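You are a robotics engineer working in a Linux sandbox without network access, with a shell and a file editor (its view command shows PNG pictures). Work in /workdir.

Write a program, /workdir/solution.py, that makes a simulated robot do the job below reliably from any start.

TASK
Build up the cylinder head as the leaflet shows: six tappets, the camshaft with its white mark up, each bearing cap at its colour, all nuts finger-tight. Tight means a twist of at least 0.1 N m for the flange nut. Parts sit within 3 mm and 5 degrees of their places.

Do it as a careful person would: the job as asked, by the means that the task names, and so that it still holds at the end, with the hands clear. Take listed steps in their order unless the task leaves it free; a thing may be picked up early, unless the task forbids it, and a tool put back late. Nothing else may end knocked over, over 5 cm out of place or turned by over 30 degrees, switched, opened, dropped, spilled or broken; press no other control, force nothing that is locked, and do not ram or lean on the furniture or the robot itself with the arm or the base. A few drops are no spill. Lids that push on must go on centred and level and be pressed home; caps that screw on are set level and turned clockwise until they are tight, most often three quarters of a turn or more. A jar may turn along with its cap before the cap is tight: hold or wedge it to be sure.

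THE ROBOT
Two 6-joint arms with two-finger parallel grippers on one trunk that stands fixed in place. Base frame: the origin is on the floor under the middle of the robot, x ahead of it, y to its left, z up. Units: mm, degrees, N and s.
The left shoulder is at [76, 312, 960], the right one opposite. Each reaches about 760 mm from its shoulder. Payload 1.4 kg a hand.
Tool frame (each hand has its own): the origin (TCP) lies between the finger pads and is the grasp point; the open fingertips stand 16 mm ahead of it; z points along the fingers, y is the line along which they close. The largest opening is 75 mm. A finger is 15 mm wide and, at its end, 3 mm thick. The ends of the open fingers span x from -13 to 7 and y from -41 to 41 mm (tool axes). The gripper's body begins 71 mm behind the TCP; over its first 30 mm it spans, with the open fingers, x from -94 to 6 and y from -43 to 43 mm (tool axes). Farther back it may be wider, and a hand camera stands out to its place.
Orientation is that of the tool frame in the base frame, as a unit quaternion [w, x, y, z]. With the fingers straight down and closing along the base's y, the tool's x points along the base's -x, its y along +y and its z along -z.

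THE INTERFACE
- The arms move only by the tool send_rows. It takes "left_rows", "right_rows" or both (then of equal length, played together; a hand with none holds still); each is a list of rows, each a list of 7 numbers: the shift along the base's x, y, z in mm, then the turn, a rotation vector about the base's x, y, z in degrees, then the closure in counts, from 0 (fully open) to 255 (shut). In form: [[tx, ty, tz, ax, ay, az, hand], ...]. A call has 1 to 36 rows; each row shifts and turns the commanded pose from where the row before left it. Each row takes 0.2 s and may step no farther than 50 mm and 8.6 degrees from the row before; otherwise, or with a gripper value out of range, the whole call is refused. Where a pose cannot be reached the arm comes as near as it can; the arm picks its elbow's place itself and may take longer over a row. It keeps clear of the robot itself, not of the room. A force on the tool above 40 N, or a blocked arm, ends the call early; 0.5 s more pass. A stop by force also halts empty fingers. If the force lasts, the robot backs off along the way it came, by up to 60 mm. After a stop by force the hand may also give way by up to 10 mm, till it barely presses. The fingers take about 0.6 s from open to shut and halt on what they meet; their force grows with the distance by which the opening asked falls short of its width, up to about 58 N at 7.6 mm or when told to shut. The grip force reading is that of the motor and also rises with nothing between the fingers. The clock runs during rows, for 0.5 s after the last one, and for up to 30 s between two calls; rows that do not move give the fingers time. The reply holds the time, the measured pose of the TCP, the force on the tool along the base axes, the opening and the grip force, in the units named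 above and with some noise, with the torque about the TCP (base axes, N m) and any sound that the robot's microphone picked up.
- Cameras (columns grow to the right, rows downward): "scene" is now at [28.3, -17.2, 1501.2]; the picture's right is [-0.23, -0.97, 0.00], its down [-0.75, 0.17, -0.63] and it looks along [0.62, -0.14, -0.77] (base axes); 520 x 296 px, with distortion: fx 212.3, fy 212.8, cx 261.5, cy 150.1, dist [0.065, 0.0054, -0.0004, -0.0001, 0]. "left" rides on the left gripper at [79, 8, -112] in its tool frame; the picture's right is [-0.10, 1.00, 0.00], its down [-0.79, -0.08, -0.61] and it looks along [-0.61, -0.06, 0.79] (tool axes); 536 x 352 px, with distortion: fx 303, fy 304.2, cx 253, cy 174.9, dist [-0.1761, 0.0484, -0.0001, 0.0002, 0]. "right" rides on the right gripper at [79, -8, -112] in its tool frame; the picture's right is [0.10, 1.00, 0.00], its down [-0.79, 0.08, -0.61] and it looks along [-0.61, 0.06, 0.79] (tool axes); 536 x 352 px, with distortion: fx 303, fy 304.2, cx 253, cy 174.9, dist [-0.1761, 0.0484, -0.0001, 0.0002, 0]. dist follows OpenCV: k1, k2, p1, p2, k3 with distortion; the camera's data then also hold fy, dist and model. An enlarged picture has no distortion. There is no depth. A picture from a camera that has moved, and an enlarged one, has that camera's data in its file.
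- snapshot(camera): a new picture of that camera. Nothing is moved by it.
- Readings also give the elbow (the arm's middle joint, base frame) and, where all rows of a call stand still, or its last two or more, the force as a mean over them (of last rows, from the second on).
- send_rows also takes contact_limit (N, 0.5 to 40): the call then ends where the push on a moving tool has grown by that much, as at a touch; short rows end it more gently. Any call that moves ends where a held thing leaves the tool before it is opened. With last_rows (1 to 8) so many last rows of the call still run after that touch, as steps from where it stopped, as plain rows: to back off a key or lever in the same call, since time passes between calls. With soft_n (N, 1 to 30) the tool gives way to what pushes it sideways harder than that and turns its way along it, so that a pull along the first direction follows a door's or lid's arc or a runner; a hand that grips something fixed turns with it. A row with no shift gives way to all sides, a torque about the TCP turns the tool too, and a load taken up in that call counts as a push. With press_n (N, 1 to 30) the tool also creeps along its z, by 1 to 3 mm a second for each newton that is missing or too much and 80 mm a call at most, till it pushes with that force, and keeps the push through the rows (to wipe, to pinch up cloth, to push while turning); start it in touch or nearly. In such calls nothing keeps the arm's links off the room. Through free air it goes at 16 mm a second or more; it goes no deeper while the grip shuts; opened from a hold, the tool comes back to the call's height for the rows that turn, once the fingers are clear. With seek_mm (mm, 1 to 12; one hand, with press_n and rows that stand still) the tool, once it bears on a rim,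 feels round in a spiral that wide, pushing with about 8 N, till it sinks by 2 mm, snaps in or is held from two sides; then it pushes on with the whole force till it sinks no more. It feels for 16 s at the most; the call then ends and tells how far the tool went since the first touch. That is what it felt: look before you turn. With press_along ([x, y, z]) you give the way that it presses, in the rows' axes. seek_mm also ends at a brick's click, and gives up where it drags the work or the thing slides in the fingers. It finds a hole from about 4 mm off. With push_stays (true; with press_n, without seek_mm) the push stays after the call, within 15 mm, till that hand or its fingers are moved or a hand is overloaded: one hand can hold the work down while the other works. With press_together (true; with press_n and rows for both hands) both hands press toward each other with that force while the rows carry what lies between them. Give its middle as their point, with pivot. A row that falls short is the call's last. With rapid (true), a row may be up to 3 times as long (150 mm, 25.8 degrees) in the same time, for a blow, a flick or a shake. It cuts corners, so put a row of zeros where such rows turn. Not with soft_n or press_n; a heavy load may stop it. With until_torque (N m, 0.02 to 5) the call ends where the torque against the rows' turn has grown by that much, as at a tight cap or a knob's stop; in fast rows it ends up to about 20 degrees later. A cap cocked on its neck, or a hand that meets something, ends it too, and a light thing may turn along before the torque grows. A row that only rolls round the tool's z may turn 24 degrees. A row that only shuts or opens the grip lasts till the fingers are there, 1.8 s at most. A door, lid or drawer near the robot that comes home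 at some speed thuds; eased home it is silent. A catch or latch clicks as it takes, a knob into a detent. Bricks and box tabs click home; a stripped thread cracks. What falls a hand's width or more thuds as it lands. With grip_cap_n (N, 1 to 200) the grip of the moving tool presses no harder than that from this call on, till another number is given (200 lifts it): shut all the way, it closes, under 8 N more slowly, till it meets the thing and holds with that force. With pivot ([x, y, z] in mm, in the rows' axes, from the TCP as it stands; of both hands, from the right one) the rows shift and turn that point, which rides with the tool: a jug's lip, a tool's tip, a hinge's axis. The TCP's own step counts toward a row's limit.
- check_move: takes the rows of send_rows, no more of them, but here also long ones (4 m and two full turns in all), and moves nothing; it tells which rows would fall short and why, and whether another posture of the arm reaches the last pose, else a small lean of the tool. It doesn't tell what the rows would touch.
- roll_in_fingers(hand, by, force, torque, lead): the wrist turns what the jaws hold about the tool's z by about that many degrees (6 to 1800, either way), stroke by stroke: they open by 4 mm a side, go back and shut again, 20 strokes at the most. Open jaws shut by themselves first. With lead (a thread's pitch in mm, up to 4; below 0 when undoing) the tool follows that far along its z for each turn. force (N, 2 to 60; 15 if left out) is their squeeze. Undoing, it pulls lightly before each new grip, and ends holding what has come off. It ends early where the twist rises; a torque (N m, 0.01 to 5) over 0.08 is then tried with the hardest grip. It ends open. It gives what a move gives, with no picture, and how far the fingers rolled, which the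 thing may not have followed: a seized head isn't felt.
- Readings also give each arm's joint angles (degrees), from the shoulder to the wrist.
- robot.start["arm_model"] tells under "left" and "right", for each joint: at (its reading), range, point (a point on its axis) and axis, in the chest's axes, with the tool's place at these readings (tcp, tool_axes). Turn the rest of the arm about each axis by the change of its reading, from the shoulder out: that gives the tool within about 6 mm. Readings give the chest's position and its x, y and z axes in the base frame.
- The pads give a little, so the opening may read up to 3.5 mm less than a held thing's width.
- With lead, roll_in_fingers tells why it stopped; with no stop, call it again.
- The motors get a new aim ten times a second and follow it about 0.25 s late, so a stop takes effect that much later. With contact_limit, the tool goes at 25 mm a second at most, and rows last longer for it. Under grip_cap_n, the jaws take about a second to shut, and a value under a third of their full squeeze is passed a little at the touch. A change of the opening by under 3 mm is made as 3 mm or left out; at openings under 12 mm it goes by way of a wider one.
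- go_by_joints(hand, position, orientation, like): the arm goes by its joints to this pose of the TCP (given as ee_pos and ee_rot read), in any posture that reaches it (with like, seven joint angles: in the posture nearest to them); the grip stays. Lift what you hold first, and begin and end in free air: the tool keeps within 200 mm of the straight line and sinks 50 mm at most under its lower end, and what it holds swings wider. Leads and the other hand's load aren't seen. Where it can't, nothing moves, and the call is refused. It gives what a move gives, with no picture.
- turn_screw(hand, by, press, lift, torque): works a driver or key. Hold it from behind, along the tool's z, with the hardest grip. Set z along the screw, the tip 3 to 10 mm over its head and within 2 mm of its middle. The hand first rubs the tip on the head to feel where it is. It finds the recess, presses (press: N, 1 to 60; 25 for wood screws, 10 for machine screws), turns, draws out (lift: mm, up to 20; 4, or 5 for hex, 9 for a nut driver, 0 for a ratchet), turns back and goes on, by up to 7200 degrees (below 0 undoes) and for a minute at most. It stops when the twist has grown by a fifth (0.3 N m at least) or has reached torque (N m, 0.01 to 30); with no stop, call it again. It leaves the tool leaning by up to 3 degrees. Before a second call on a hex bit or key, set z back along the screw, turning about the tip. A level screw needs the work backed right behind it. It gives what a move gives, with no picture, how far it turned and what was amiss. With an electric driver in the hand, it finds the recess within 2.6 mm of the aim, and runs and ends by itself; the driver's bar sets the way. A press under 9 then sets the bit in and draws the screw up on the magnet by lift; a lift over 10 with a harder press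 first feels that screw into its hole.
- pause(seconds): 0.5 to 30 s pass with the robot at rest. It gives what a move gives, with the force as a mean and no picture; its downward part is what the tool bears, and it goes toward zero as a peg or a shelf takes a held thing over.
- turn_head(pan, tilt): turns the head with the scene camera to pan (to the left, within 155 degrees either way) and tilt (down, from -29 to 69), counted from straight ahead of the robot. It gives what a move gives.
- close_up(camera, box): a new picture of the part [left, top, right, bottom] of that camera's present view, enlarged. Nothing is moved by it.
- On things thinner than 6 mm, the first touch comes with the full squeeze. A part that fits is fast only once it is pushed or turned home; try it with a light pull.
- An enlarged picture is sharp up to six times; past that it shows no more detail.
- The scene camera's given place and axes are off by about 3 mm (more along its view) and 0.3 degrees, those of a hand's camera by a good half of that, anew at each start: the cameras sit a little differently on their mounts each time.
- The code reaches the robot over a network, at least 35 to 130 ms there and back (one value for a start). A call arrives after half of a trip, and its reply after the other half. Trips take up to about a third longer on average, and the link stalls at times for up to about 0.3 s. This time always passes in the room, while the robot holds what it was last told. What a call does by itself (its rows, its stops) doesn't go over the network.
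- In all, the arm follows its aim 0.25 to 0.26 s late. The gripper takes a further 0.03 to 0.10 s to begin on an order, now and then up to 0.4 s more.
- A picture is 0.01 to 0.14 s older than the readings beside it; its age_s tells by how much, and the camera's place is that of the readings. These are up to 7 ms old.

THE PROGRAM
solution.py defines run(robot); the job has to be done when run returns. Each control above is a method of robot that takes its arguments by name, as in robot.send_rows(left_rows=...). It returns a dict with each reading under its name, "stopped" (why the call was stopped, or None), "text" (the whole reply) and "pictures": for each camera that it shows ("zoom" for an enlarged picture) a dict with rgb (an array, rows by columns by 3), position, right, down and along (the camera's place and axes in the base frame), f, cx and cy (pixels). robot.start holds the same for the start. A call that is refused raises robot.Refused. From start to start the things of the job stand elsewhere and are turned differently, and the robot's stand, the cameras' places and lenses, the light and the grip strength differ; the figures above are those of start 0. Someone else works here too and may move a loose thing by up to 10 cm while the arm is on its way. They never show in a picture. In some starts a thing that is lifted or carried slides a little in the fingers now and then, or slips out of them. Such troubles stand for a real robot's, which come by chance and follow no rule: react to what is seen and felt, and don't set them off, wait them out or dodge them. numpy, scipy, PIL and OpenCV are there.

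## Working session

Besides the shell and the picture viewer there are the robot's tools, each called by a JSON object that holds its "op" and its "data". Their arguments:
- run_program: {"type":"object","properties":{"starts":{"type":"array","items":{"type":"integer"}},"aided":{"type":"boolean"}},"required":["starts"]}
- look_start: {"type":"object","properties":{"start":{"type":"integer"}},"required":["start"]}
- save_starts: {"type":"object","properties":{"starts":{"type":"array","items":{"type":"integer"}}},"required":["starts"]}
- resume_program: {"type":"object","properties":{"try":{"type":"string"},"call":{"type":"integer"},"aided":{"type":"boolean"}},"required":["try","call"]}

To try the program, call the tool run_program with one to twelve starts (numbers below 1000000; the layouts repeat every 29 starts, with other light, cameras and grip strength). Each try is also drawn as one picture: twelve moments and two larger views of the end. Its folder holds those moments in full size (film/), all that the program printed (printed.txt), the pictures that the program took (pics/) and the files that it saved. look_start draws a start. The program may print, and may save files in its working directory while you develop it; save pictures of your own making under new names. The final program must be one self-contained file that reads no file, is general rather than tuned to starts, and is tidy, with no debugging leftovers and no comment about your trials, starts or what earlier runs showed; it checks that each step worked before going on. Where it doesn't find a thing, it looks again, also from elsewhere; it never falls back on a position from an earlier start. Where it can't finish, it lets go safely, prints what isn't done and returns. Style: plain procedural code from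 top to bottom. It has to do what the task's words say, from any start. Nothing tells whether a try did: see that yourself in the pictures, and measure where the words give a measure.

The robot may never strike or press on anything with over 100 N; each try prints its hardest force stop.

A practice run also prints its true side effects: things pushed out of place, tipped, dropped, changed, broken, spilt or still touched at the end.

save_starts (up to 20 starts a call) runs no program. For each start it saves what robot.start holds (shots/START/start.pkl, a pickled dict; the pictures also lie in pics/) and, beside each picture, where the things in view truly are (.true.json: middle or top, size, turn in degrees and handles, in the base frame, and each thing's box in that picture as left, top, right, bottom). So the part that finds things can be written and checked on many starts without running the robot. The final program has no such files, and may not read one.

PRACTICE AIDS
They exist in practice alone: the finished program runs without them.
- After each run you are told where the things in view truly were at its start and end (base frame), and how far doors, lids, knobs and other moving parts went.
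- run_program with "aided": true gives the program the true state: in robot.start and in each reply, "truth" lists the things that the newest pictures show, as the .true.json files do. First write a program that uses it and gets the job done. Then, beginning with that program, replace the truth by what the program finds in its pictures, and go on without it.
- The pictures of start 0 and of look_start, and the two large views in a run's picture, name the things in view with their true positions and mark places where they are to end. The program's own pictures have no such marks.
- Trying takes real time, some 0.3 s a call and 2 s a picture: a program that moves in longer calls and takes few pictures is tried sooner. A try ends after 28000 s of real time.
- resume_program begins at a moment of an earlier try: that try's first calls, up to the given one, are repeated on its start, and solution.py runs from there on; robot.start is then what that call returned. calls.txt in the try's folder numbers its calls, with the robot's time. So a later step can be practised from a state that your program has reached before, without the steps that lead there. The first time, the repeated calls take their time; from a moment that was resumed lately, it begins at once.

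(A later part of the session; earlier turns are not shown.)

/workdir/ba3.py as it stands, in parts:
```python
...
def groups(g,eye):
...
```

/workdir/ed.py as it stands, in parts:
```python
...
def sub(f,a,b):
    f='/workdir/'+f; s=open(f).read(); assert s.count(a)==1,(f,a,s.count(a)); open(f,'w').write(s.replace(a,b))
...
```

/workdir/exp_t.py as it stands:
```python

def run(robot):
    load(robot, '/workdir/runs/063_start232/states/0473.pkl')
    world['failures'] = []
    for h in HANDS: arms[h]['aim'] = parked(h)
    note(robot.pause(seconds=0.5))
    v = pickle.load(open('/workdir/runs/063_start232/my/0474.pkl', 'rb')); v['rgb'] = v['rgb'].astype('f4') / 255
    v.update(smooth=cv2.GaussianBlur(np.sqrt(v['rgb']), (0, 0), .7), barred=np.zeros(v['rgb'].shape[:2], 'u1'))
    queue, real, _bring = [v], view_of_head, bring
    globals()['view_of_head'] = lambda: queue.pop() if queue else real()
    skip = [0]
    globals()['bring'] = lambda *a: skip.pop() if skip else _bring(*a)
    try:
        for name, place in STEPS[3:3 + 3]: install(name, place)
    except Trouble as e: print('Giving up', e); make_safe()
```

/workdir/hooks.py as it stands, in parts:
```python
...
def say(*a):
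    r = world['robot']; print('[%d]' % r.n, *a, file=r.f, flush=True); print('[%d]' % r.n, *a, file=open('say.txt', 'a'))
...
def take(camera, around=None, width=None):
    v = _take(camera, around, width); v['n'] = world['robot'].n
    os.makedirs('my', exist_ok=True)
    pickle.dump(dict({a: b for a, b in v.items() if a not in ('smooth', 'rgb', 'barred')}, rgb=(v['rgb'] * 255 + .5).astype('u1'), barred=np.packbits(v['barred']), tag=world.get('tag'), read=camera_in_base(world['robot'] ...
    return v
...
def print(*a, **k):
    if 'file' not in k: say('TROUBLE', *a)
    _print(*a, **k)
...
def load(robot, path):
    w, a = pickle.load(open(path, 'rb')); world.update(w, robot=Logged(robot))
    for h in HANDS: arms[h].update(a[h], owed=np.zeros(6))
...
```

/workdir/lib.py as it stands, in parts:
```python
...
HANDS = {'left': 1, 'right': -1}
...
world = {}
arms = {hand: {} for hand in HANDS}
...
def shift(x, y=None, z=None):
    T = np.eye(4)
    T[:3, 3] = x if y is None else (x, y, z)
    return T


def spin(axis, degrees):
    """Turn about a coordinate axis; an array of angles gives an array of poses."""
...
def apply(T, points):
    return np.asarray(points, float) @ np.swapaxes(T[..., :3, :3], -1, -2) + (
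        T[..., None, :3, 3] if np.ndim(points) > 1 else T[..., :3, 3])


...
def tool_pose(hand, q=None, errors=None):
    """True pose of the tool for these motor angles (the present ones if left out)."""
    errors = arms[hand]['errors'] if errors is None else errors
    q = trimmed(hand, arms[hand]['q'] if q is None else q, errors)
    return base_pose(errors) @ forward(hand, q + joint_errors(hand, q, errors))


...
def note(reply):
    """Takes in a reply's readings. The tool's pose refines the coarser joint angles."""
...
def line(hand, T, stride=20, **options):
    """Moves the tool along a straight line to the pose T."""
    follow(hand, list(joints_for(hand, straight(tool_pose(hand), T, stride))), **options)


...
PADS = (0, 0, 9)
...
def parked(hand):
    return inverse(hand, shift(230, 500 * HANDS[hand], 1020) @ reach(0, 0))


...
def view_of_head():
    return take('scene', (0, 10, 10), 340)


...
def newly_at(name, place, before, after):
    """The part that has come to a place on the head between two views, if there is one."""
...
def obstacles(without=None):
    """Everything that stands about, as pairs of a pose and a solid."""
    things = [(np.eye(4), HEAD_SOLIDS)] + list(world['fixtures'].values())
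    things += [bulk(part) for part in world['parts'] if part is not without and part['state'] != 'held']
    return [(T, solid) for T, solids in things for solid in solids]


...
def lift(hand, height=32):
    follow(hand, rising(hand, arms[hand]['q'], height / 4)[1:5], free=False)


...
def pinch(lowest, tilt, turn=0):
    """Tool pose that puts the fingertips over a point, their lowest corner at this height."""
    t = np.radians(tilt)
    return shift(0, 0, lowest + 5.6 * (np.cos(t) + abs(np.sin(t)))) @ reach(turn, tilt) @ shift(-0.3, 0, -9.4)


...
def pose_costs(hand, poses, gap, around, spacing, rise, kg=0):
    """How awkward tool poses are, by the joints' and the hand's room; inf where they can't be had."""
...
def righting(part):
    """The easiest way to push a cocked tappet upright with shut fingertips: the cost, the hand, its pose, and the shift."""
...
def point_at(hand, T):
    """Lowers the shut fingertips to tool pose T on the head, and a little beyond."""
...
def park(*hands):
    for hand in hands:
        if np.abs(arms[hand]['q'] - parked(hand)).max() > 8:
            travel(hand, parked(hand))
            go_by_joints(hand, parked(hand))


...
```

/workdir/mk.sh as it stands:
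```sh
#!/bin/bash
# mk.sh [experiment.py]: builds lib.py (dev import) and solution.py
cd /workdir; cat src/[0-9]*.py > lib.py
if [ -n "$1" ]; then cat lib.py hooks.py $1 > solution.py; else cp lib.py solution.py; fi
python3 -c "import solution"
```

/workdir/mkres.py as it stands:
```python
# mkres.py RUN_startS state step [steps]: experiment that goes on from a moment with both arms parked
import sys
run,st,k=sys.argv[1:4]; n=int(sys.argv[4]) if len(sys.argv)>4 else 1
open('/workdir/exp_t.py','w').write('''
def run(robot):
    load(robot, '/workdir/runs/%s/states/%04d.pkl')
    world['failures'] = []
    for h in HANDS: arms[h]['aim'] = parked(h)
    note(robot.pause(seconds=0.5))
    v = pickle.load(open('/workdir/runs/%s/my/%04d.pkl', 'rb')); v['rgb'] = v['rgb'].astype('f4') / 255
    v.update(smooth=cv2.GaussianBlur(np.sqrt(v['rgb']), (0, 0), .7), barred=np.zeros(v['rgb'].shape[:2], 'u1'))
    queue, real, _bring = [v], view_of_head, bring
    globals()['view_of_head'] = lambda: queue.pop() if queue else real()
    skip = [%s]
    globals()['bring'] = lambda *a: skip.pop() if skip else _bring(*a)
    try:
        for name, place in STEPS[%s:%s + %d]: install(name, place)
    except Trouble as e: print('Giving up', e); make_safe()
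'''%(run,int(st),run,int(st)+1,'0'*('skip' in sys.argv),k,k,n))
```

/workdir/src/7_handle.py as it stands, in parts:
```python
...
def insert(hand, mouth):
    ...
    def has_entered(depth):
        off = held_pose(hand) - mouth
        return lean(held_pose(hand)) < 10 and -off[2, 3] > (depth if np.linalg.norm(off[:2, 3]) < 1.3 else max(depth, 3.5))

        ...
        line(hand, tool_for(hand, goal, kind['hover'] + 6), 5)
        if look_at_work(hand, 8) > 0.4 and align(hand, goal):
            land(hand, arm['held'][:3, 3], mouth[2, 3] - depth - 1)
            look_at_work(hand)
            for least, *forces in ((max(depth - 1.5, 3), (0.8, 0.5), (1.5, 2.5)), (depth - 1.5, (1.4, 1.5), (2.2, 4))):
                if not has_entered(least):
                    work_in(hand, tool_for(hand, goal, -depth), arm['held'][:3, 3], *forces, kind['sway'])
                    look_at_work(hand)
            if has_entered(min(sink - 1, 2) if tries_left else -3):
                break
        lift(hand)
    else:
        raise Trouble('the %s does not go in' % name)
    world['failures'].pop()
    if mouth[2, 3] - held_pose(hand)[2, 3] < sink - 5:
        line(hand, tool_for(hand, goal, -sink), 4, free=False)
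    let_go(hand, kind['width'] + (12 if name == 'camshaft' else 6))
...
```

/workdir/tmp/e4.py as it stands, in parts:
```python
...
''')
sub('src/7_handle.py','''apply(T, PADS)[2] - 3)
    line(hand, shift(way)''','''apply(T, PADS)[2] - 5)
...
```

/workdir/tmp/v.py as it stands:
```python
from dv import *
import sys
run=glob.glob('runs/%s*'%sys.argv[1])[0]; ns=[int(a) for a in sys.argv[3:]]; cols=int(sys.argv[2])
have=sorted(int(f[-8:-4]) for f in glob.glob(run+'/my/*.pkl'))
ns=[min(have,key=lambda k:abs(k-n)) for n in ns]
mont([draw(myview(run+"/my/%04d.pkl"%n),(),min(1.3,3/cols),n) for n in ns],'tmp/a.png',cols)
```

{"op": "resume_program", "data": {"try": "063_start232", "call": 101}}

```text
start 232: the program ran to its end; ended at 434 s after 142 calls; force stops 0; side effects: none; picture: runs/065_start232/film.png
truly, at the start (base frame, mm): bucket tappet middle [530.0, 177.0, 752.0], turned 26.0 degrees; bucket tappet middle [591.0, 195.0, 752.0], turned -96.0 degrees; bucket tappet middle [507.0, 381.0, 752.0], turned -110.0 degrees; bucket tappet middle [704.0, 173.0, 752.0], turned 15.0 degrees; bucket tappet middle [646.0, 196.0, 752.0], turned 131.0 degrees; bucket tappet middle [603.0, 290.0, 752.0], turned -96.0 degrees; camshaft middle [429.0, -342.0, 775.0], turned -94.0 degrees; red-marked bearing cap middle [542.0, -425.0, 749.0], turned 129.0 degrees; blue-marked bearing cap middle [561.0, -317.0, 749.0], turned 53.0 degrees; flange nut middle [492.0, 103.0, 745.0], turned -146.0 degrees; flange nut middle [402.0, 340.0, 745.0], turned 18.0 degrees; flange nut middle [461.0, 249.0, 745.0], turned 62.0 degrees; flange nut middle [398.0, 93.0, 745.0], turned 1.0 degrees; flange nut middle [435.0, 205.0, 745.0], turned 135.0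 degrees; flange nut middle [486.0, 298.0, 745.0], turned 30.0 degrees; camshaft cradle middle [428.0, -356.0, 757.0], turned -94.0 degrees
truly, at the end (base frame, mm): bucket tappet middle [530.0, 177.0, 752.0], turned 26.0 degrees; bucket tappet middle [591.0, 195.0, 752.0], turned -96.0 degrees; bucket tappet middle [507.0, 381.0, 752.0], turned -110.0 degrees; bucket tappet middle [704.0, 173.0, 752.0], turned 15.0 degrees; bucket tappet middle [625.0, 50.0, 828.0], turned 84.0 degrees; bucket tappet middle [626.0, 8.0, 836.0], turned -148.0 degrees; camshaft middle [429.0, -342.0, 775.0], turned -94.0 degrees; red-marked bearing cap middle [542.0, -425.0, 749.0], turned 129.0 degrees; yellow-marked bearing cap middle [755.0, -303.0, 749.0], turned -129.0 degrees; blue-marked bearing cap middle [561.0, -317.0, 749.0], turned 53.0 degrees; flange nut middle [492.0, 103.0, 745.0], turned -146.0 degrees; flange nut middle [402.0, 340.0, 745.0], turned 18.0 degrees; flange nut middle [461.0, 249.0, 745.0], turned 62.0 degrees; flange nut middle [398.0, 93.0, 745.0], turned 1.0 degrees; flange nut middle [435.0, 205.0, 745.0], turned 135.0 degrees; camshaft cradle middle [428.0, -356.0, 757.0], turned -94.0 degrees
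At the tappet: the right arm did not get there: stopped in row 22 (right hand): the arm was blocked (hand on something outside); the commanded pose is now the measured one
At the tappet: the right arm did not get there: stopped in row 29 (right hand): the arm was blocked (hand on something outside); the commanded pose is now the measured one
At the tappet: no hand can bring the tappet to its place
At the tappet: no hand can bring the tappet to its place
At the tappet: no hand can bring the tappet to its place
At the tappet: no hand can bring the tappet to its place
At the tappet: no hand can bring the tappet to its place
At the tappet: no hand can bring the tappet to its place
At the tappet: no hand can bring the tappet to its place
Giving up the tappet could not be fitted
```

```bash
cd /workdir && cut -c1-200 runs/065_start232/say.txt | grep -v "nudge\|look_at_load\|sight" | head -70; grep -v "^\[" runs/065_start232/log.txt | sed -n 6,14p | cut -c1-200; python3 mkres.py 063_start232 473 3 3 skip && ./mk.sh exp_t.py
```

```text
[0] STEP tappet (0, 60) 148.1
[1] newly_at [ -0.89  61.38  -3.23   5.06  17.54 -88.48]
[1] righting 7 ('right', array([13.58, 34.27, 22.66]), array([-6.23, 11.6 , -0.  ]))
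[8] settle 0.5 [ 6.64 33.56 36.33]
[9] land [ 5.16 32.55 24.34] [-0.11  1.37 -0.08 -0.11 -0.09 -0.1 ]
[12] push_upright True 1
[17] newly_at [ -1.54  60.67  -3.32   7.77  14.67 -30.17]
[17] righting 7 ('right', array([18.87, 37.81, 22.81]), array([-8.63, 10.02, -0.  ]))
[24] settle 0.26 [12.34 37.47 35.61]
[25] land [10.9  36.59 24.9 ] [-0.13  1.2  -0.17 -0.22 -0.08 -0.11]
[28] push_upright True 2
[33] newly_at [ -2.06  60.98  -2.97   7.96  15.37 -30.49]
[33] righting 7 ('right', array([18.11, 37.59, 22.85]), array([-8.2 ,  9.99, -0.  ]))
[40] settle 0.83 [11.63 37.48 37.74]
[41] land [10.43 36.56 26.78] [-0.16  1.46 -0.21 -0.02  0.01 -0.13]
[44] push_upright True 3 cpu 3
[50] newly_at [ -2.08  60.94  -3.02   7.82  15.58 -30.45]
[50] righting 7 ('right', array([18.43, 37.75, 23.01]), array([-8.34,  9.95, -0.  ]))
[58] settle 0.79 [10.96 36.39 32.79]
[59] land [ 9.95 35.68 25.48] [-0.2   1.38 -0.23 -0.07  0.07 -0.09]
[62] push_upright True 4
[67] newly_at [ -2.06  60.93  -2.98   8.01  15.31 -30.5 ]
[74] settle 0.32 [-6.46 57.84 41.96]
[75] land [-7.12 57.46 35.84] [-0.19  1.82 -0.19  0.09  0.07 -0.02]
[76] work_in [-5.02 43.2  13.93] [ 0.67  3.32  1.68  5.08 -1.92  0.15]
[77] press_home 6
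[82] newly_at [ -2.08  60.92  -3.02   7.98  15.5  -30.48]
[89] settle 0.55 [-6.84 57.4  40.37]
[90] land [-7.48 56.97 34.82] [-0.2   1.62 -0.35  0.22  0.04  0.06]
[91] work_in [-7.09 42.37 12.14] [ 0.56  4.55  2.34  7.68 -2.34  0.26]
[92] press_home 9
[97] newly_at [ -2.07  60.95  -2.99   7.9   15.44 -30.47]
[104] settle 0.6 [-6.03 57.98 43.71]
[105] land [-6.86 57.37 35.67] [-0.18  1.78 -0.25  0.13  0.02  0.08]
[109] TROUBLE At the tappet: the right arm did not get there: stopped in row 22 (right hand): the arm was blocked (hand on something outside); the commanded pose is now the measured one
[110] set_fingers 0.0
[116] newly_at [ -2.06  60.95  -2.97   7.95  15.31 -30.49]
[123] settle 0.66 [-6.58 57.86 43.5 ]
[124] land [-7.21 57.35 35.35] [-0.19  1.77 -0.22  0.1   0.03  0.09]
[128] TROUBLE At the tappet: the right arm did not get there: stopped in row 29 (right hand): the arm was blocked (hand on something outside); the commanded pose is now the measured one
[129] set_fingers 0.0
[135] newly_at [ -2.06  60.94  -3.07   8.27  16.05 -30.49]
[135] route none RESCUE
[135] TROUBLE At the tappet: no hand can bring the tappet to its place
[136] newly_at [ -2.04  60.94  -3.04   8.25  15.97 -30.49]
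[136] route none RESCUE
[136] TROUBLE At the tappet: no hand can bring the tappet to its place
[137] newly_at [ -2.05  60.93  -3.06   8.25  16.   -30.49]
[137] route none RESCUE
[137] TROUBLE At the tappet: no hand can bring the tappet to its place
[138] newly_at [ -2.06  60.91  -3.07   8.23  16.04 -30.49]
[138] route none RESCUE
[138] TROUBLE At the tappet: no hand can bring the tappet to its place
[139] newly_at [ -2.05  60.93  -3.06   8.25  16.03 -30.49]
[139] route none RESCUE
[139] TROUBLE At the tappet: no hand can bring the tappet to its place
[140] newly_at [ -2.05  60.92  -3.06   8.26  16.03 -30.49]
[140] route none RESCUE
[140] TROUBLE At the tappet: no hand can bring the tappet to its place
[141] newly_at [ -2.04  60.93  -3.03   8.26  15.94 -30.5 ]
[141] route none RESCUE
[141] TROUBLE At the tappet: no hand can bring the tappet to its place
[141] TROUBLE Giving up the tappet could not be fitted
6 send_rows {'right_rows': 4} t 161.2 ([630.4, -14.7, 877.7], [0.5, 0.4, 1.7], [-0.08, 0.09, 0.07], 0.0, 39.9, [31, 49, 0, 82, -16, 109, 7]) []
7 close_up {'camera': 'right', 'box': [0, 0, 536, 352]} t None 
8 send_rows {'right_rows': 5} t 163.2 ([631.1, -15.2, 871.5], [-1.6, -0.6, -0.8], [0.05, -0.06, -0.01], 0.0, 40.4, [31, 50, 0, 82, -17, 109, 7]) []
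9 send_rows {'right_rows': 6} t 165.0 ([629.6, -15.8, 859.5], [-1.7, -0.6, 1.8], [0.01, 0.0, 0.01], 0.0, 39.7, [31, 51, 0, 82, -17, 109, 7]) []
10 send_rows {'right_rows': 12} t 168.1 ([623.8, -4.9, 861.0], [-1.5, -3.6, 0.7], [-0.02, -0.03, 0.08], 0.0, 40.3, [32, 51, 0, 82, -17, 110, 8]) []
11 send_rows {'right_rows': 4} t 169.6 ([625.5, -11.0, 860.3], [1.1, 1.0, -2.1], [0.01, -0.02, -0.08], 0.0, 39.9, [32, 51, 0, 82, -16, 109, 7]) []
12 send_rows {'right_rows': 5} t 171.2 ([625.1, -11.2, 886.1], [0.5, -1.3, -2.2], [0.04, -0.08, -0.01], 0.0, 39.4, [32, 48, 0, 80, -11, 109, 7]) []
13 send_rows {'right_rows': 2} t 172.3 ([626.4, -10.5, 926.4], [-0.2, -0.1, -1.2], [0.03, 0.01, 0.04], 0.0, 40.1, [32, 44, 0, 78, -6, 109, 7]) []
14 send_rows {'right_rows': 22} t 177.3 ([228.8, -499.1, 1022.9], [3.0, -2.1, 2.1], [-0.05, 0.01, -0.02], 0.0, 39.6, [-43, 5, 0, 90, 85, 90, -43]) []
```

{"op": "resume_program", "data": {"try": "063_start232", "call": 592}}

```text
start 232: the program ran to its end; ended at 1539 s after 320 calls; force stops 0; side effects: none; picture: runs/066_start232/film.png
truly, at the start (base frame, mm): bucket tappet middle [530.0, 177.0, 752.0], turned 26.0 degrees; bucket tappet middle [591.0, 195.0, 752.0], turned -96.0 degrees; bucket tappet middle [507.0, 381.0, 752.0], turned -110.0 degrees; bucket tappet middle [704.0, 173.0, 752.0], turned 15.0 degrees; bucket tappet middle [646.0, 196.0, 752.0], turned 131.0 degrees; bucket tappet middle [603.0, 290.0, 752.0], turned -96.0 degrees; camshaft middle [429.0, -342.0, 775.0], turned -94.0 degrees; red-marked bearing cap middle [542.0, -425.0, 749.0], turned 129.0 degrees; blue-marked bearing cap middle [561.0, -317.0, 749.0], turned 53.0 degrees; flange nut middle [492.0, 103.0, 745.0], turned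 -146.0 degrees; flange nut middle [402.0, 340.0, 745.0], turned 18.0 degrees; flange nut middle [461.0, 249.0, 745.0], turned 62.0 degrees; flange nut middle [398.0, 93.0, 745.0], turned 1.0 degrees; flange nut middle [435.0, 205.0, 745.0], turned 135.0 degrees; flange nut middle [486.0, 298.0, 745.0], turned 30.0 degrees; camshaft cradle middle [428.0, -356.0, 757.0], turned -94.0 degrees
truly, at the end (base frame, mm): bucket tappet middle [160.0, -82.0, 59.0], turned -127.0 degrees; bucket tappet middle [625.0, -30.0, 828.0], turned -123.0 degrees; bucket tappet middle [625.0, -110.0, 828.0], turned 150.0 degrees; bucket tappet middle [625.0, -70.0, 828.0], turned 63.0 degrees; bucket tappet middle [625.0, 50.0, 828.0], turned 84.0 degrees; bucket tappet middle [625.0, 10.0, 828.0], turned -153.0 degrees; camshaft middle [429.0, -342.0, 775.0], turned -94.0 degrees; red-marked bearing cap middle [542.0, -425.0, 749.0], turned 129.0 degrees; yellow-marked bearing cap middle [755.0, -303.0, 749.0], turned -129.0 degrees; blue-marked bearing cap middle [561.0, -317.0, 749.0], turned 53.0 degrees; flange nut middle [492.0, 103.0, 745.0], turned -146.0 degrees; flange nut middle [402.0, 340.0, 745.0], turned 18.0 degrees; flange nut middle [461.0, 249.0, 745.0], turned 62.0 degrees; flange nut middle [398.0, 93.0, 745.0], turned 1.0 degrees; flange nut middle [435.0, 205.0, 745.0], turned 135.0 degrees; camshaft cradle middle [428.0, -356.0, 757.0], turned -94.0 degrees
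At the tappet: the tappet is not where it was
At the tappet: no tappet is to be found
At the tappet: no tappet is to be found
At the tappet: no tappet is to be found
Giving up the tappet could not be fitted
```

```bash
cd /workdir && cut -c1-200 runs/066_start232/say.txt | grep -v "nudge\|look_at_load\|sight" | head -90
```

```text
[0] STEP tappet (0, -20) 1058.8
[1] newly_at [ -0.19 -20.02 -12.32  -0.03   0.37   0.  ]
[1] STEP tappet (0, -60) 1058.8
[2] route none RESCUE
[2] route ===== tappet [ 12. 235.] -> [  0. -60.] left az 10 tilt 50 via [-134.   46.] cost 55
[5] lie_of tappet 5 [ 12. 235. -88.] 0.29 2
[5] TROUBLE At the tappet: the tappet is not where it was
[6] set_fingers 50.9
[11] newly_at None
[18] recognise {'camshaft': [[-198, -305]], 'cap': [[-83, -375], [-64, -267], [129, -253]], 'tappet': [[-199, 414]], 'nut': [[-139, 347], [-133, 154], [-224, 390], [-164, 299], [-190, 255], [-227, 143
[18] find_fallen tappet 0 [] [array([-227.,  143.,  -83.])]
[18] vantage (105, 70) left [  9.46 235.47  -0.3   71.59 124.01 -26.06]
[21] recognise {'camshaft': [[-198, -305]], 'cap': [[-83, -375], [-64, -267], [129, -253]], 'tappet': [[-199, 414]], 'nut': [[-139, 347], [-133, 154], [-224, 390], [-164, 299], [-190, 255], [-227, 143
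[21] vantage (105, -70) None None
[21] route ===== tappet [-199.  414.] -> [  0. -60.] left az 50 tilt 20 via [-179.  101.] cost 56
[24] lie_of tappet 24 [-199.  414.  -88.] 0.47 180
[24] look_at True 0.46 [-197.17  413.93  -75.51] lean 1
[26] look_at True 0.59 [-197.24  413.44  -75.95] lean 1
[30] settle 1.04 [-199.    411.36  -57.32]
[31] set_fingers 24.6
[33] pick [ -2.55  -0.06  30.6    0.01 160.24   0.05]
[33] landing [-179.01  100.71  -88.  ] lean 0 tilt 20
[41] let_go
[41] put_down
[41] route ===== tappet [-177.  100.] -> [  0. -60.] right az 60 tilt 45 via None cost 49
[48] lie_of tappet 48 [-177.  100.  -88.] 0.45 179
[48] look_at True 0.44 [-174.94  102.21  -76.96] lean 0
[50] look_at True 0.45 [-175.79  102.32  -77.04] lean 0
[52] settle 0.81 [-178.34   97.61  -36.  ]
[54] look_at True 0.59 [-175.85  102.09  -76.66] lean 1
[57] settle 0.79 [-178.29   96.67  -56.32]
[58] set_fingers 24.6
[60] pick [ -6.02  -0.09  31.64   0.28 134.1    0.66]
[60] attitude_for az 40 sink 1
[66] look_at_work 0.59 [  1.08 -55.54  33.82  -2.96  -2.63  -0.  ]
[69] look_at_work 0.57 [  0.15 -57.93  11.87  -3.01  -2.63  -0.  ]
[70] settle 0.65 [  1.23 -59.5    5.53  -4.14  -3.12   0.02]
[71] look_at_work 0.42 [  0.74 -59.91   4.57  -4.13  -2.91   0.02]
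[71] align True
[72] land [ -0.01 -60.19  -1.97  -4.29  -2.41   0.04] [-0.04  1.37 -0.15 -0.08 -0.13 -0.1 ]
[73] look_at_work 0.42 [  0.36 -59.8   -1.42  -3.84  -2.61   0.02]
[74] work_in [  0.15 -59.31  -6.09  -3.27  -2.46   0.01] [-0.08  1.73  0.93  1.71  0.3   0.45]
[75] look_at_work 0.44 [  0.59 -59.4   -5.52  -3.26  -2.55   0.01]
[77] let_go
[82] newly_at [ -0.05 -59.75 -12.46  -1.07  -1.01  -0.  ]
[82] STEP tappet (0, -100) 1204.4
[83] vantage (105, 70) left [  9.46 235.47  -0.3   71.59 124.01 -26.06]
[87] recognise {'camshaft': [[-198, -305]], 'cap': [[-83, -375], [-64, -267], [129, -253]], 'tappet': [], 'nut': [[-139, 347], [-133, 154], [-224, 390], [-164, 299], [-190, 255], [-227, 143]]} [142.  
[88] lie_of tappet 88 [-272. -292.  -88.] 0 False
[88] find_fallen tappet 1 [(0.259, [-272.0, -292.0, -76.0])] [array([  0., -60.,   0.])]
[88] vantage (105, -70) None None
[88] vantage (-170, 220) left [-170.    253.79   48.69  116.4  -116.4    20.52]
[91] recognise {'camshaft': [[-198, -305]], 'cap': [[-83, -375], [-64, -267], [129, -253]], 'tappet': [], 'nut': [[-139, 347], [-133, 154], [-224, 390], [-164, 299], [-190, 255], [-227, 143]]} [142.  
[92] lie_of tappet 92 [-280.  172.  -88.] 0.26 91
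[93] lie_of tappet 93 [-280.  222.  -88.] 0.39 91
[94] lie_of tappet 94 [-280.  284.  -88.] 0.1 91
[94] find_fallen tappet 3 [(0.856, [-280.0, 172.0, -76.0]), (0.678, [-280.0, 222.0, -76.0]), (0.509, [-280.0, 284.0, -76.0])] [array([  0., -60.,   0.])]
[94] vantage (0, 220) left [-80.16 241.48  25.74  19.6  148.89  -5.25]
[98] recognise {'camshaft': [[-198, -305]], 'cap': [[-83, -375], [-64, -267], [129, -253]], 'tappet': [], 'nut': [[-139, 347], [-133, 154], [-224, 390], [-164, 299], [-190, 255], [-227, 143]]} [142.  
[98] find_fallen tappet 0 [] [array([  0., -60.,   0.])]
[98] vantage (170, 220) left [-14.56 269.45  -0.3   18.3  139.    -6.66]
[101] recognise {'camshaft': [[-198, -305]], 'cap': [[-83, -375], [-64, -267], [129, -253]], 'tappet': [], 'nut': [[-139, 347], [-133, 154], [-224, 390], [-164, 299], [-190, 255], [-227, 143]]} [142. 
[101] find_fallen tappet 0 [] [array([  0., -60.,   0.])]
[101] vantage (-170, -220) right [-170.   -253.79   48.69 -116.4  -116.4   -20.52]
[107] recognise {'camshaft': [[-198, -305]], 'cap': [[-83, -375], [-64, -267], [129, -253]], 'tappet': [], 'nut': [[-139, 347], [-133, 154], [-224, 390], [-164, 299], [-190, 255], [-227, 143]]} [142. 
[108] lie_of tappet 108 [-280. -189.  -88.] 0.38 88
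[109] lie_of tappet 109 [-280. -301.  -88.] 0.1 90
[109] find_fallen tappet 2 [(0.896, [-280.0, -189.0, -76.0]), (0.426, [-280.0, -301.0, -76.0])] [array([  0., -60.,   0.])]
[109] vantage (0, -220) right [ -82.99 -220.     25.74   -0.    150.      0.  ]
[112] recognise {'camshaft': [[-198, -305]], 'cap': [[-83, -375], [-64, -267], [129, -253]], 'tappet': [], 'nut': [[-139, 347], [-133, 154], [-224, 390], [-164, 299], [-190, 255], [-227, 143]]} [142. 
[112] find_fallen tappet 0 [] [array([  0., -60.,   0.])]
[112] vantage (170, -220) right [ -21.07 -220.     -0.3    -0.    140.      0.  ]
[115] recognise {'camshaft': [[-198, -305]], 'cap': [[-83, -375], [-64, -267], [129, -253]], 'tappet': [], 'nut': [[-139, 347], [-133, 154], [-224, 390], [-164, 299], [-190, 255], [-227, 143]]} [142. 
[115] find_fallen tappet 0 [] [array([  0., -60.,   0.])]
[115] vantage (-170, 0) right [-161.26  -32.64   48.69  -99.37 -129.5   -17.52]
[119] recognise {'camshaft': [[-198, -305]], 'cap': [[-83, -375], [-64, -267], [129, -253]], 'tappet': [], 'nut': [[-139, 347], [-133, 154], [-224, 390], [-164, 299], [-190, 255], [-227, 143]]} [142. 
[120] lie_of tappet 120 [-280.  -32.  -88.] 0.26 82
[121] lie_of tappet 121 [-280.   24.  -88.] 0.32 90
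[122] lie_of tappet 122 [-280. -133.  -88.] 0.1 90
[122] find_fallen tappet 3 [(0.873, [-280.0, -32.0, -76.0]), (0.79, [-280.0, 24.0, -76.0]), (0.418, [-280.0, -133.0, -76.0])] [array([  0., -60.,   0.])]
[122] vantage (-170, 420) left [-170.    386.21   48.69 -116.4  -116.4   -20.52]
[128] recognise {'camshaft': [[-198, -305]], 'cap': [[-83, -375], [-64, -267], [129, -253]], 'tappet': [], 'nut': [[-139, 347], [-133, 154], [-224, 390], [-164, 299], [-190, 255], [-227, 143]]} [142. 
[129] lie_of tappet 129 [-280.  371.  -88.] 0.35 93
[130] lie_of tappet 130 [-280.  493.  -88.] 0.1 93
[130] find_fallen tappet 2 [(0.886, [-280.0, 371.0, -76.0]), (0.523, [-280.0, 493.0, -76.0])] [array([  0., -60.,   0.])]
[130] vantage (0, 420) left [-82.99 420.    25.74  -0.   150.    -0.  ]
[133] recognise {'camshaft': [[-198, -305]], 'cap': [[-83, -375], [-64, -267], [129, -253]], 'tappet': [], 'nut': [[-139, 347], [-133, 154], [-224, 390], [-164, 299], [-190, 255], [-227, 143]]} [142. 
[133] find_fallen tappet 0 [] [array([  0., -60.,   0.])]
[133] vantage (170, 420) left [-21.08 420.    -0.3   -0.   140.    -0.  ]
[136] recognise {'camshaft': [[-198, -305]], 'cap': [[-83, -375], [-64, -267], [129, -253]], 'tappet': [], 'nut': [[-139, 347], [-133, 154], [-224, 390], [-164, 299], [-190, 255], [-227, 143]]} [142. 
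```

```bash
cd /workdir && cat > tmp/rel.py <<'EOF'
import glob,re,numpy as np
rows=[]
for f in sorted(glob.glob('runs/0[3-6]*/say.txt')):
    step=None;last=None;sink=None;rel=None;wi=0
    for l in open(f):
        m=re.match(r'\[(\d+)\] (\w+) ?(.*)',l)
        if not m: continue
        n,k,r=m.groups()
        if k=='STEP': step=r.split()[0]
        if step!='tappet': continue
        if k=='attitude_for': sink=int(r.split()[-1]); wi=0
        if k=='work_in': wi+=1
        if k=='look_at_work':
            try: last=np.array(r.split('[')[1].split(']')[0].split(),float)
            except: last=None
        if k=='let_go' and last is not None and len(last)==6 and last[2]<3: rel=(last,sink,wi,n); last=None
        if k=='put_down': rel=None
        if k=='newly_at' and rel:
            z=None if 'None' in r else float(r.strip('[] ').split()[2])
            rows.append((f.split('/')[1],rel[3],rel[1],rel[2],rel[0][2],np.hypot(*rel[0][:2]),np.hypot(*rel[0][3:5]),z)); rel=None
print(len(rows))
for lo,hi in ((-20,-6),(-6,-4.5),(-4.5,-3.5),(-3.5,-2.5),(-2.5,-1.5),(-1.5,-.5),(-.5,3)):
    s=[r for r in rows if lo<=r[4]<hi]; print(lo,hi,len(s),'bad',sum(r[7] is None or r[7]>-9 for r in s))
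for r in rows:
    if r[7] is None or r[7]>-9 or r[4]>-3: print(r[:4],np.round(r[4:7],1),r[7])
EOF
N=120 ./py tmp/rel.py
```

```text
264
-20 -6 194 bad 7
-6 -4.5 52 bad 6
-4.5 -3.5 4 bad 2
-3.5 -2.5 8 bad 1
-2.5 -1.5 5 bad 3
-1.5 -0.5 1 bad 1
-0.5 3 0 bad 0
('033_start107', '122', 4, 1) [-12.1  59.9   1.1] -8.42
('033_start109', '198', 4, 1) [-7.2 60.1  4.1] -6.54
('033_start58', '62', 1, 1) [ -3.9 100.9   4.2] -6.58
('035_start116', '145', 4, 1) [-5.4 59.2  5.3] -3.18
('035_start122', '103', 1, 1) [-5.2 59.5  3.6] -7.3
('035_start122', '172', 1, 2) [-2.1 20.8  2.2] -10.32
('035_start129', '94', 1, 0) [-1.7 60.2  2.3] -12.12
('041_start145', '167', -2, 1) [-5.3 20.5  3.8] -5.07
('041_start146', '105', 4, 1) [-5.4 59.5  4. ] -8.64
('041_start148', '100', 4, 0) [-2.7 60.6  3.7] -3.79
('041_start164', '98', 4, 1) [-7.4 59.7  3.9] -8.03
('048_start174', '108', 1, 1) [-6.2 58.6  4.1] -4.73
('048_start174', '162', 1, 0) [-1.9 19.9  4. ] -4.09
('048_start174', '295', 1, 1) [-4.6 59.8  4.2] -6.6
('048_start177', '219', 1, 0) [-1.7 59.4  4.7] -4.62
('048_start196', '95', 4, 1) [-8.3 58.9  3.9] -8.94
('048_start196', '261', 4, 1) [-8.4 60.   4.6] -7.35
('063_start232', '96', 1, 0) [-1.6 59.9  4.4] None
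('063_start232', '453', -2, 1) [-3.6 21.2  4.9] -4.59
('063_start232', '587', 1, 2) [-0.8 20.5  1.1] None
('063_start238', '141', 1, 1) [-4.7 60.3  3.8] -7.29
('063_start238', '256', 4, 0) [-2.7 59.8  4.9] -11.83
('063_start247', '259', 1, 0) [-2.5 60.2  4.7] -11.96
('064_start232', '123', 7, 2) [-6.2 18.1  4.6] -5.68
```

```bash
cd /workdir && cat > tmp/e.py <<'EOF'
from ed import *
sub('src/7_handle.py', "if has_entered(min(sink - 1, 2) if tries_left else -3):", "if has_entered(2 if tries_left else -3):")
EOF
./py tmp/e.py; ./mk.sh; cat > tmp/ck3.py <<'EOF'
from dv import *
w,a=pickle.load(open('runs/063_start232/states/0069.pkl','rb')); world.update(w); 
for h in HANDS: arms[h].update(a[h])
world['failures']=[]
base=[p for p in world['parts']]
for y in (60,20,-20):
    for way in range(0,360,45):
        T=shift(0,y,-3)@spin(2,way)@spin(1,17)@shift(-1.5,0,0)
        top=apply(T,(0,0,24))
        if min(abs(top[1]-b) for b in (80,0,-80))<18: continue
        part=dict(name='tappet',kind='tappet',pose=T,state='loose',place=(0,y))
        world['parts']=base+[part]; row=[]
        for low in (9,11,13,15):
          for op in (33,38):
            best=(np.inf,)
            at=apply(T,(0,0,low+6))
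            az=np.arange(-90,91,5)
            poses=np.array([shift(*at[:2],0)@spin(2,az)@pinch(low,t) for t in range(20,61,5)])
            for h in HANDS:
                c=pose_costs(h,poses,op,obstacles(part),3,15); i=np.unravel_index(c.argmin(),c.shape)
                best=min(best,(c.min(),h[0],int(az[i[1]]),20+5*int(i[0])))
            row.append('%d/%d:%s'%(low,op,'-' if best[0]==np.inf else '%d,%s,%d,%d'%best))
        print(y,way,*row)
EOF
C=250 ./py tmp/ck3.py
```

```text
60 0 9/33:- 9/38:- 11/33:- 11/38:- 13/33:- 13/38:- 15/33:- 15/38:-
60 180 9/33:- 9/38:- 11/33:- 11/38:- 13/33:- 13/38:- 15/33:- 15/38:-
60 225 9/33:- 9/38:- 11/33:- 11/38:- 13/33:- 13/38:- 15/33:14,l,-45,45 15/38:-
60 270 9/33:- 9/38:- 11/33:- 11/38:- 13/33:15,r,60,55 13/38:- 15/33:10,r,60,55 15/38:-
60 315 9/33:38,r,65,50 9/38:- 11/33:33,r,65,50 11/38:- 13/33:11,r,65,55 13/38:- 15/33:10,r,65,55 15/38:-
20 0 9/33:- 9/38:- 11/33:- 11/38:- 13/33:- 13/38:- 15/33:- 15/38:-
20 45 9/33:87,l,-65,50 9/38:- 11/33:101,l,-65,50 11/38:- 13/33:13,l,-65,55 13/38:- 15/33:11,l,-65,55 15/38:-
20 90 9/33:- 9/38:- 11/33:- 11/38:- 13/33:15,l,-60,55 13/38:- 15/33:10,l,-60,55 15/38:-
20 135 9/33:- 9/38:- 11/33:- 11/38:- 13/33:- 13/38:- 15/33:13,r,45,45 15/38:-
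20 180 9/33:- 9/38:- 11/33:- 11/38:- 13/33:- 13/38:- 15/33:- 15/38:-
-20 0 9/33:- 9/38:- 11/33:- 11/38:- 13/33:- 13/38:- 15/33:- 15/38:-
-20 180 9/33:- 9/38:- 11/33:- 11/38:- 13/33:- 13/38:- 15/33:- 15/38:-
-20 225 9/33:- 9/38:- 11/33:- 11/38:- 13/33:- 13/38:- 15/33:17,l,-45,60 15/38:-
-20 270 9/33:- 9/38:- 11/33:- 11/38:- 13/33:14,r,60,55 13/38:- 15/33:9,r,60,55 15/38:-
-20 315 9/33:21,r,65,50 9/38:- 11/33:14,r,65,50 11/38:- 13/33:9,r,65,55 13/38:- 15/33:8,r,65,55 15/38:-
```

```bash
cd /workdir && awk -F'[][]' '$2>=291 && $2<=403' runs/063_start232/say.txt | grep -v "nudge\|look_at_load\|sight\|lie_of" | cut -c1-150 | tail -52; awk -F'[][]' '$2>=700 && $2<=774' runs/063_start232/say.txt | grep -v "nudge\|look_at_load\|sight\|lie_of" | cut -c1-150 | tail -30
```

```text
[291] newly_at None
[298] recognise {'camshaft': [[-198, -305]], 'cap': [[-83, -375], [-64, -267], [129, -253]], 'tappet': [[-103, 274], [-199, 414], [12, 235]], 'nut': [
[301] find_fallen tappet 6 [(0.036, [4.0, 46.0, 10.0]), (0.031, [4.0, 46.0, 10.0]), (0.029, [14.0, 68.0, 10.0]), (0.021, [-2.0, 54.0, 10.0])] [array([
[301] vantage (105, 70) left [  9.46 235.47  -0.3   71.59 124.01 -26.06]
[304] recognise {'camshaft': [[-198, -305]], 'cap': [[-83, -375], [-64, -267], [129, -253]], 'tappet': [[-103, 274], [-199, 414], [12, 235], [-4, 70]]
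[304] vantage (105, -70) None None
[304] route none RESCUE
[304] route ===== tappet [-103.  274.] -> [ 0. 60.] right az 60 tilt 58 via None cost 97
[312] look_at True 0.43 [-106.65  271.53  -78.15] lean 0
[314] look_at True 0.52 [-107.46  274.97  -77.18] lean 1
[315] settle 0.48 [-112.41  265.5   -36.76]
[317] look_at True 0.66 [-108.66  274.71  -79.02] lean 0
[321] settle 1.55 [-114.45  264.51  -57.53]
[322] set_fingers 24.6
[324] pick [ -8.65  -0.08  32.13  -0.1  122.24  -0.17]
[324] attitude_for az 60 sink -2
[329] look_at_work 0.52 [ 6.14 61.62 36.51  1.94  2.85  0.01]
[332] look_at_work 0.46 [ 4.69 64.19 22.37  3.53  2.09  0.06]
[336] settle 7.84 [ 4.65 64.4  21.58  3.21  1.86  0.05]
[337] look_at_work 0.34 [ 4.86 64.98 22.06  2.93  2.39  0.04]
[341] settle 9.29 [ 4.59 65.68 20.32  3.07  2.13  0.05]
[342] look_at_work 0.19 [ 4.36 65.36 20.12  3.19  2.21  0.06]
[346] settle 8.95 [ 4.2  65.57 18.56  4.03  1.64  0.08]
[347] look_at_work 0.19 [ 4.26 66.   19.8   3.83  1.66  0.08]
[347] align False
[348] attitude_for az 60 sink -2
[353] look_at_work 0.49 [-2.89 57.25 20.66  2.86  4.76  0.01]
[356] look_at_work 0.48 [ 5.32 60.33 21.97  2.97  1.94  0.04]
[360] settle 7.42 [ 5.54 63.41 20.05  4.79  0.93  0.1 ]
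[361] look_at_work 0.36 [ 5.61 63.5  20.51  4.75  1.29  0.1 ]
[365] settle 5.25 [ 3.46 62.49  7.28  5.88  2.27  0.17]
[366] look_at_work 0.35 [ 3.46 62.49  7.28  5.88  2.27  0.17]
[370] settle 4.08 [ 2.55 62.24  7.14  5.82  2.32  0.17]
[371] look_at_work 0.33 [ 2.55 62.24  7.14  5.82  2.32  0.17]
[375] settle 2.48 [ 2.19 60.89  6.52  5.23  2.11  0.14]
[376] look_at_work 0.33 [ 2.19 60.89  6.52  5.23  2.11  0.14]
[376] align True
[377] land [ 2.14 60.9   4.3   5.13  2.44  0.14] [-0.04  5.7   2.5   5.16  2.93 -1.51]
[378] look_at_work 0.26 [ 2.14 60.9   4.3   5.13  2.44  0.14]
[379] work_in [ 5.68 61.96  5.92  4.62  2.25  0.11] [ 0.94  3.12  2.11  4.03  4.92 -0.06]
[380] look_at_work 0.29 [ 5.68 61.96  5.92  4.62  2.25  0.11]
[381] work_in [ 5.77 61.51  5.43  4.44  2.23  0.1 ] [ 0.9   3.83  2.43  5.38  5.04 -0.06]
[382] look_at_work 0.24 [ 7.37 61.06  3.74  4.14  2.19  0.09]
[383] attitude_for az 60 sink -2
[389] look_at_work 0.5 [-2.49 49.94 18.05  0.66  5.75 -0.11]
[389] TROUBLE At the tappet: the tappet sits askew in the fingers
[390] landing [-224.55   45.31  -87.3 ] lean 3 tilt 55
[398] let_go
[398] put_down
[403] newly_at [ -0.11  59.78 -13.23   0.59   1.08  -0.  ]
[403] STEP tappet (0, 20) 704.6
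[703] attitude_for az 70 sink 7
[709] look_at_work 0.51 [ -6.62 -23.49  12.76  -1.16   2.21  -0.03]
[712] look_at_work 0.52 [  0.74 -18.55  10.66   0.13  -0.2   -0.  ]
[716] settle 4.8 [  2.26 -16.81   9.66   0.47  -0.71  -0.  ]
[717] look_at_work 0.42 [  3.07 -16.74  10.49   0.02  -0.56  -0.  ]
[721] settle 4.89 [  3.57 -17.26  10.3   -0.18  -0.4    0.  ]
[722] look_at_work 0.42 [  3.47 -17.3   10.56  -0.03  -0.27  -0.  ]
[726] settle 4.42 [  4.24 -18.64  10.21  -0.39  -0.47   0.  ]
[727] look_at_work 0.39 [  4.   -18.85  10.3    0.08  -0.37  -0.  ]
[731] settle 3.79 [  3.69 -18.5    9.89   0.15  -0.1   -0.  ]
[732] look_at_work 0.41 [  2.8  -17.52  10.5    0.22   0.17   0.  ]
[732] align False
[733] attitude_for az 70 sink 7
[739] look_at_work 0.53 [ -2.68 -24.64  12.9   -1.68   0.63  -0.  ]
[742] look_at_work 0.51 [  1.96 -20.23  10.46   0.03  -0.48  -0.  ]
[743] settle 7.91 [  4.95 -15.95  10.33   1.06  -1.57  -0.02]
[744] look_at_work 0.42 [  5.47 -16.58  10.69   0.29  -0.96  -0.  ]
[748] settle 5.18 [  4.13 -17.53  10.17   0.02  -0.59  -0.  ]
[749] look_at_work 0.43 [  4.22 -17.49  10.37  -0.19  -0.67  -0.  ]
[753] settle 4.04 [  3.68 -18.13  10.34  -0.41  -0.39   0.  ]
[754] look_at_work 0.42 [  3.01 -18.16  10.51  -0.22  -0.3    0.  ]
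[758] settle 2.91 [  2.9  -18.46  10.2   -0.33  -0.14   0.  ]
[759] look_at_work 0.4 [  3.29 -18.25  10.55  -0.05  -0.34  -0.  ]
[759] align False
[760] TROUBLE At the tappet: the tappet does not go in
[761] landing [-224.2    45.86  -88.  ] lean 0 tilt 50
[769] let_go
[769] put_down
[774] newly_at [ -0.13 -20.16 -13.09   0.91   0.94  -0.  ]
[774] STEP tappet (0, -60) 1459.6
```

```bash
cd /workdir && grep -v "^\[" runs/065_start232/log.txt | sed -n '25,27p;41,43p;59,61p' | cut -c1-200; python3 mkres.py 063_start232 69 1 1 skip; cat > exp_c.py <<'EOF'
def run(robot):
    load(robot, '/workdir/runs/063_start232/states/0069.pkl')
    world['failures'] = []
    for h in HANDS: arms[h]['aim'] = parked(h)
    note(robot.pause(seconds=0.5))
    v = pickle.load(open('/workdir/runs/063_start232/my/0070.pkl', 'rb')); v['rgb'] = v['rgb'].astype('f4') / 255
    v.update(smooth=cv2.GaussianBlur(np.sqrt(v['rgb']), (0, 0), .7), barred=np.zeros(v['rgb'].shape[:2], 'u1'))
    part = newly_at('tappet', (0, 60), v, view_of_head())
    cost, hand, T, way = righting(part)
    point_at(hand, T)
    start = tool_pose(hand)
    def shot():
        take(hand, (0, 60, 12), 90); take('scene', (0, 60, 12), 120); say('at', apply(tool_pose(hand), PADS))
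    shot()
    for k in (0.5, 1, 1.4, 1.8):
        line(hand, shift(k * way) @ start, 1.5, free=False, rest=2); shot()
    line(hand, shift(0, 0, 14) @ tool_pose(hand), 5, free=False); shot()
    lift(hand); park(hand)
    newly_at('tappet', (0, 60), v, view_of_head())
EOF
./mk.sh exp_c.py
```

```text
25 send_rows {'right_rows': 6} t 195.0 ([635.5, -11.9, 860.0], [-4.1, -1.6, 0.6], [0.04, 0.0, 0.0], 0.0, 40.7, [31, 54, 0, 73, -5, 108, 8]) []
26 send_rows {'right_rows': 12} t 198.0 ([630.3, -1.1, 862.0], [7.0, 1.6, 0.3], [-0.05, 0.05, 0.01], 0.0, 39.8, [32, 53, 0, 73, -5, 109, 9]) []
27 send_rows {'right_rows': 4} t 199.4 ([633.4, -5.4, 864.7], [-1.4, -0.1, -1.9], [0.03, -0.07, -0.05], 0.0, 39.9, [31, 53, 0, 72, -4, 108, 9]) []
41 send_rows {'right_rows': 6} t 227.3 ([634.7, -12.5, 861.9], [-1.8, -1.0, 1.5], [-0.02, 0.05, -0.01], 0.0, 40.0, [31, 52, 0, 80, -16, 109, 7]) []
42 send_rows {'right_rows': 12} t 230.3 ([625.4, 13.1, 867.4], [5.4, 2.1, 0.0], [-0.04, 0.05, 0.01], 0.0, 40.2, [33, 52, 0, 80, -18, 109, 8]) []
43 send_rows {'right_rows': 4} t 231.8 ([629.0, 6.2, 867.5], [-1.1, -0.1, -2.0], [0.07, -0.09, -0.11], 0.0, 40.1, [32, 52, 0, 80, -17, 108, 8]) []
59 send_rows {'right_rows': 6} t 264.8 ([635.0, -13.7, 860.5], [-3.5, -1.9, 1.0], [0.03, 0.01, 0.0], 0.0, 40.2, [30, 53, 0, 73, -5, 108, 8]) []
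60 send_rows {'right_rows': 12} t 267.8 ([629.0, -0.1, 862.3], [7.5, 0.8, -0.5], [-0.11, 0.05, 0.06], 0.0, 39.6, [32, 53, 0, 74, -6, 109, 9]) []
61 send_rows {'right_rows': 4} t 269.2 ([632.9, -6.7, 864.4], [-0.4, 0.2, -1.6], [0.06, -0.07, -0.05], 0.0, 40.1, [31, 53, 0, 73, -5, 108, 8]) []
```

{"op": "resume_program", "data": {"try": "063_start232", "call": 101}}

```text
start 232: the program ran to its end; ended at 190 s after 33 calls; force stops 0; side effects: none; picture: runs/067_start232/film.png
truly, at the start (base frame, mm): bucket tappet middle [530.0, 177.0, 752.0], turned 26.0 degrees; bucket tappet middle [591.0, 195.0, 752.0], turned -96.0 degrees; bucket tappet middle [507.0, 381.0, 752.0], turned -110.0 degrees; bucket tappet middle [704.0, 173.0, 752.0], turned 15.0 degrees; bucket tappet middle [646.0, 196.0, 752.0], turned 131.0 degrees; bucket tappet middle [603.0, 290.0, 752.0], turned -96.0 degrees; camshaft middle [429.0, -342.0, 775.0], turned -94.0 degrees; red-marked bearing cap middle [542.0, -425.0, 749.0], turned 129.0 degrees; blue-marked bearing cap middle [561.0, -317.0, 749.0], turned 53.0 degrees; flange nut middle [492.0, 103.0, 745.0], turned -146.0 degrees; flange nut middle [402.0, 340.0, 745.0], turned 18.0 degrees; flange nut middle [461.0, 249.0, 745.0], turned 62.0 degrees; flange nut middle [398.0, 93.0, 745.0], turned 1.0 degrees; flange nut middle [435.0, 205.0, 745.0], turned 135.0 degrees; flange nut middle [486.0, 298.0, 745.0], turned 30.0 degrees; camshaft cradle middle [428.0, -356.0, 757.0], turned -94.0 degrees
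truly, at the end (base frame, mm): bucket tappet middle [530.0, 177.0, 752.0], turned 26.0 degrees; bucket tappet middle [591.0, 195.0, 752.0], turned -96.0 degrees; bucket tappet middle [507.0, 381.0, 752.0], turned -110.0 degrees; bucket tappet middle [704.0, 173.0, 752.0], turned 15.0 degrees; bucket tappet middle [625.0, 50.0, 828.0], turned 84.0 degrees; bucket tappet middle [627.0, 9.0, 836.0], turned -147.0 degrees; camshaft middle [429.0, -342.0, 775.0], turned -94.0 degrees; red-marked bearing cap middle [542.0, -425.0, 749.0], turned 129.0 degrees; yellow-marked bearing cap middle [755.0, -303.0, 749.0], turned -129.0 degrees; blue-marked bearing cap middle [561.0, -317.0, 749.0], turned 53.0 degrees; flange nut middle [492.0, 103.0, 745.0], turned -146.0 degrees; flange nut middle [402.0, 340.0, 745.0], turned 18.0 degrees; flange nut middle [461.0, 249.0, 745.0], turned 62.0 degrees; flange nut middle [398.0, 93.0, 745.0], turned 1.0 degrees; flange nut middle [435.0, 205.0, 745.0], turned 135.0 degrees; camshaft cradle middle [428.0, -356.0, 757.0], turned -94.0 degrees
```

```bash
cd /workdir && cut -c1-200 runs/067_start232/say.txt | grep -v "nudge\|look_at_load\|sight"; ./py tmp/v.py 067 4 $(ls runs/067_start232/my | sed 's/.pkl//; s/^0*//' | tail -13 | head -12)
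```

```text
[1] newly_at [ -0.89  61.38  -3.23   5.06  17.53 -88.48]
[1] righting 7 ('right', array([13.57, 34.26, 22.66]), array([-6.23, 11.6 , -0.  ]))
[8] settle 0.52 [ 6.77 33.45 36.45]
[9] land [ 5.21 32.41 24.76] [-0.12  1.39 -0.08 -0.1  -0.09 -0.04]
[11] at [13.18 33.84 20.83]
[14] at [11.46 37.55 21.34]
[17] at [ 8.54 42.91 21.54]
[20] at [ 7.45 44.16 21.73]
[23] at [ 7.09 46.25 23.55]
[26] at [ 5.97 45.58 28.7 ]
[32] newly_at [ 0.06 59.73 -4.76  5.24  9.27 -0.  ]
```

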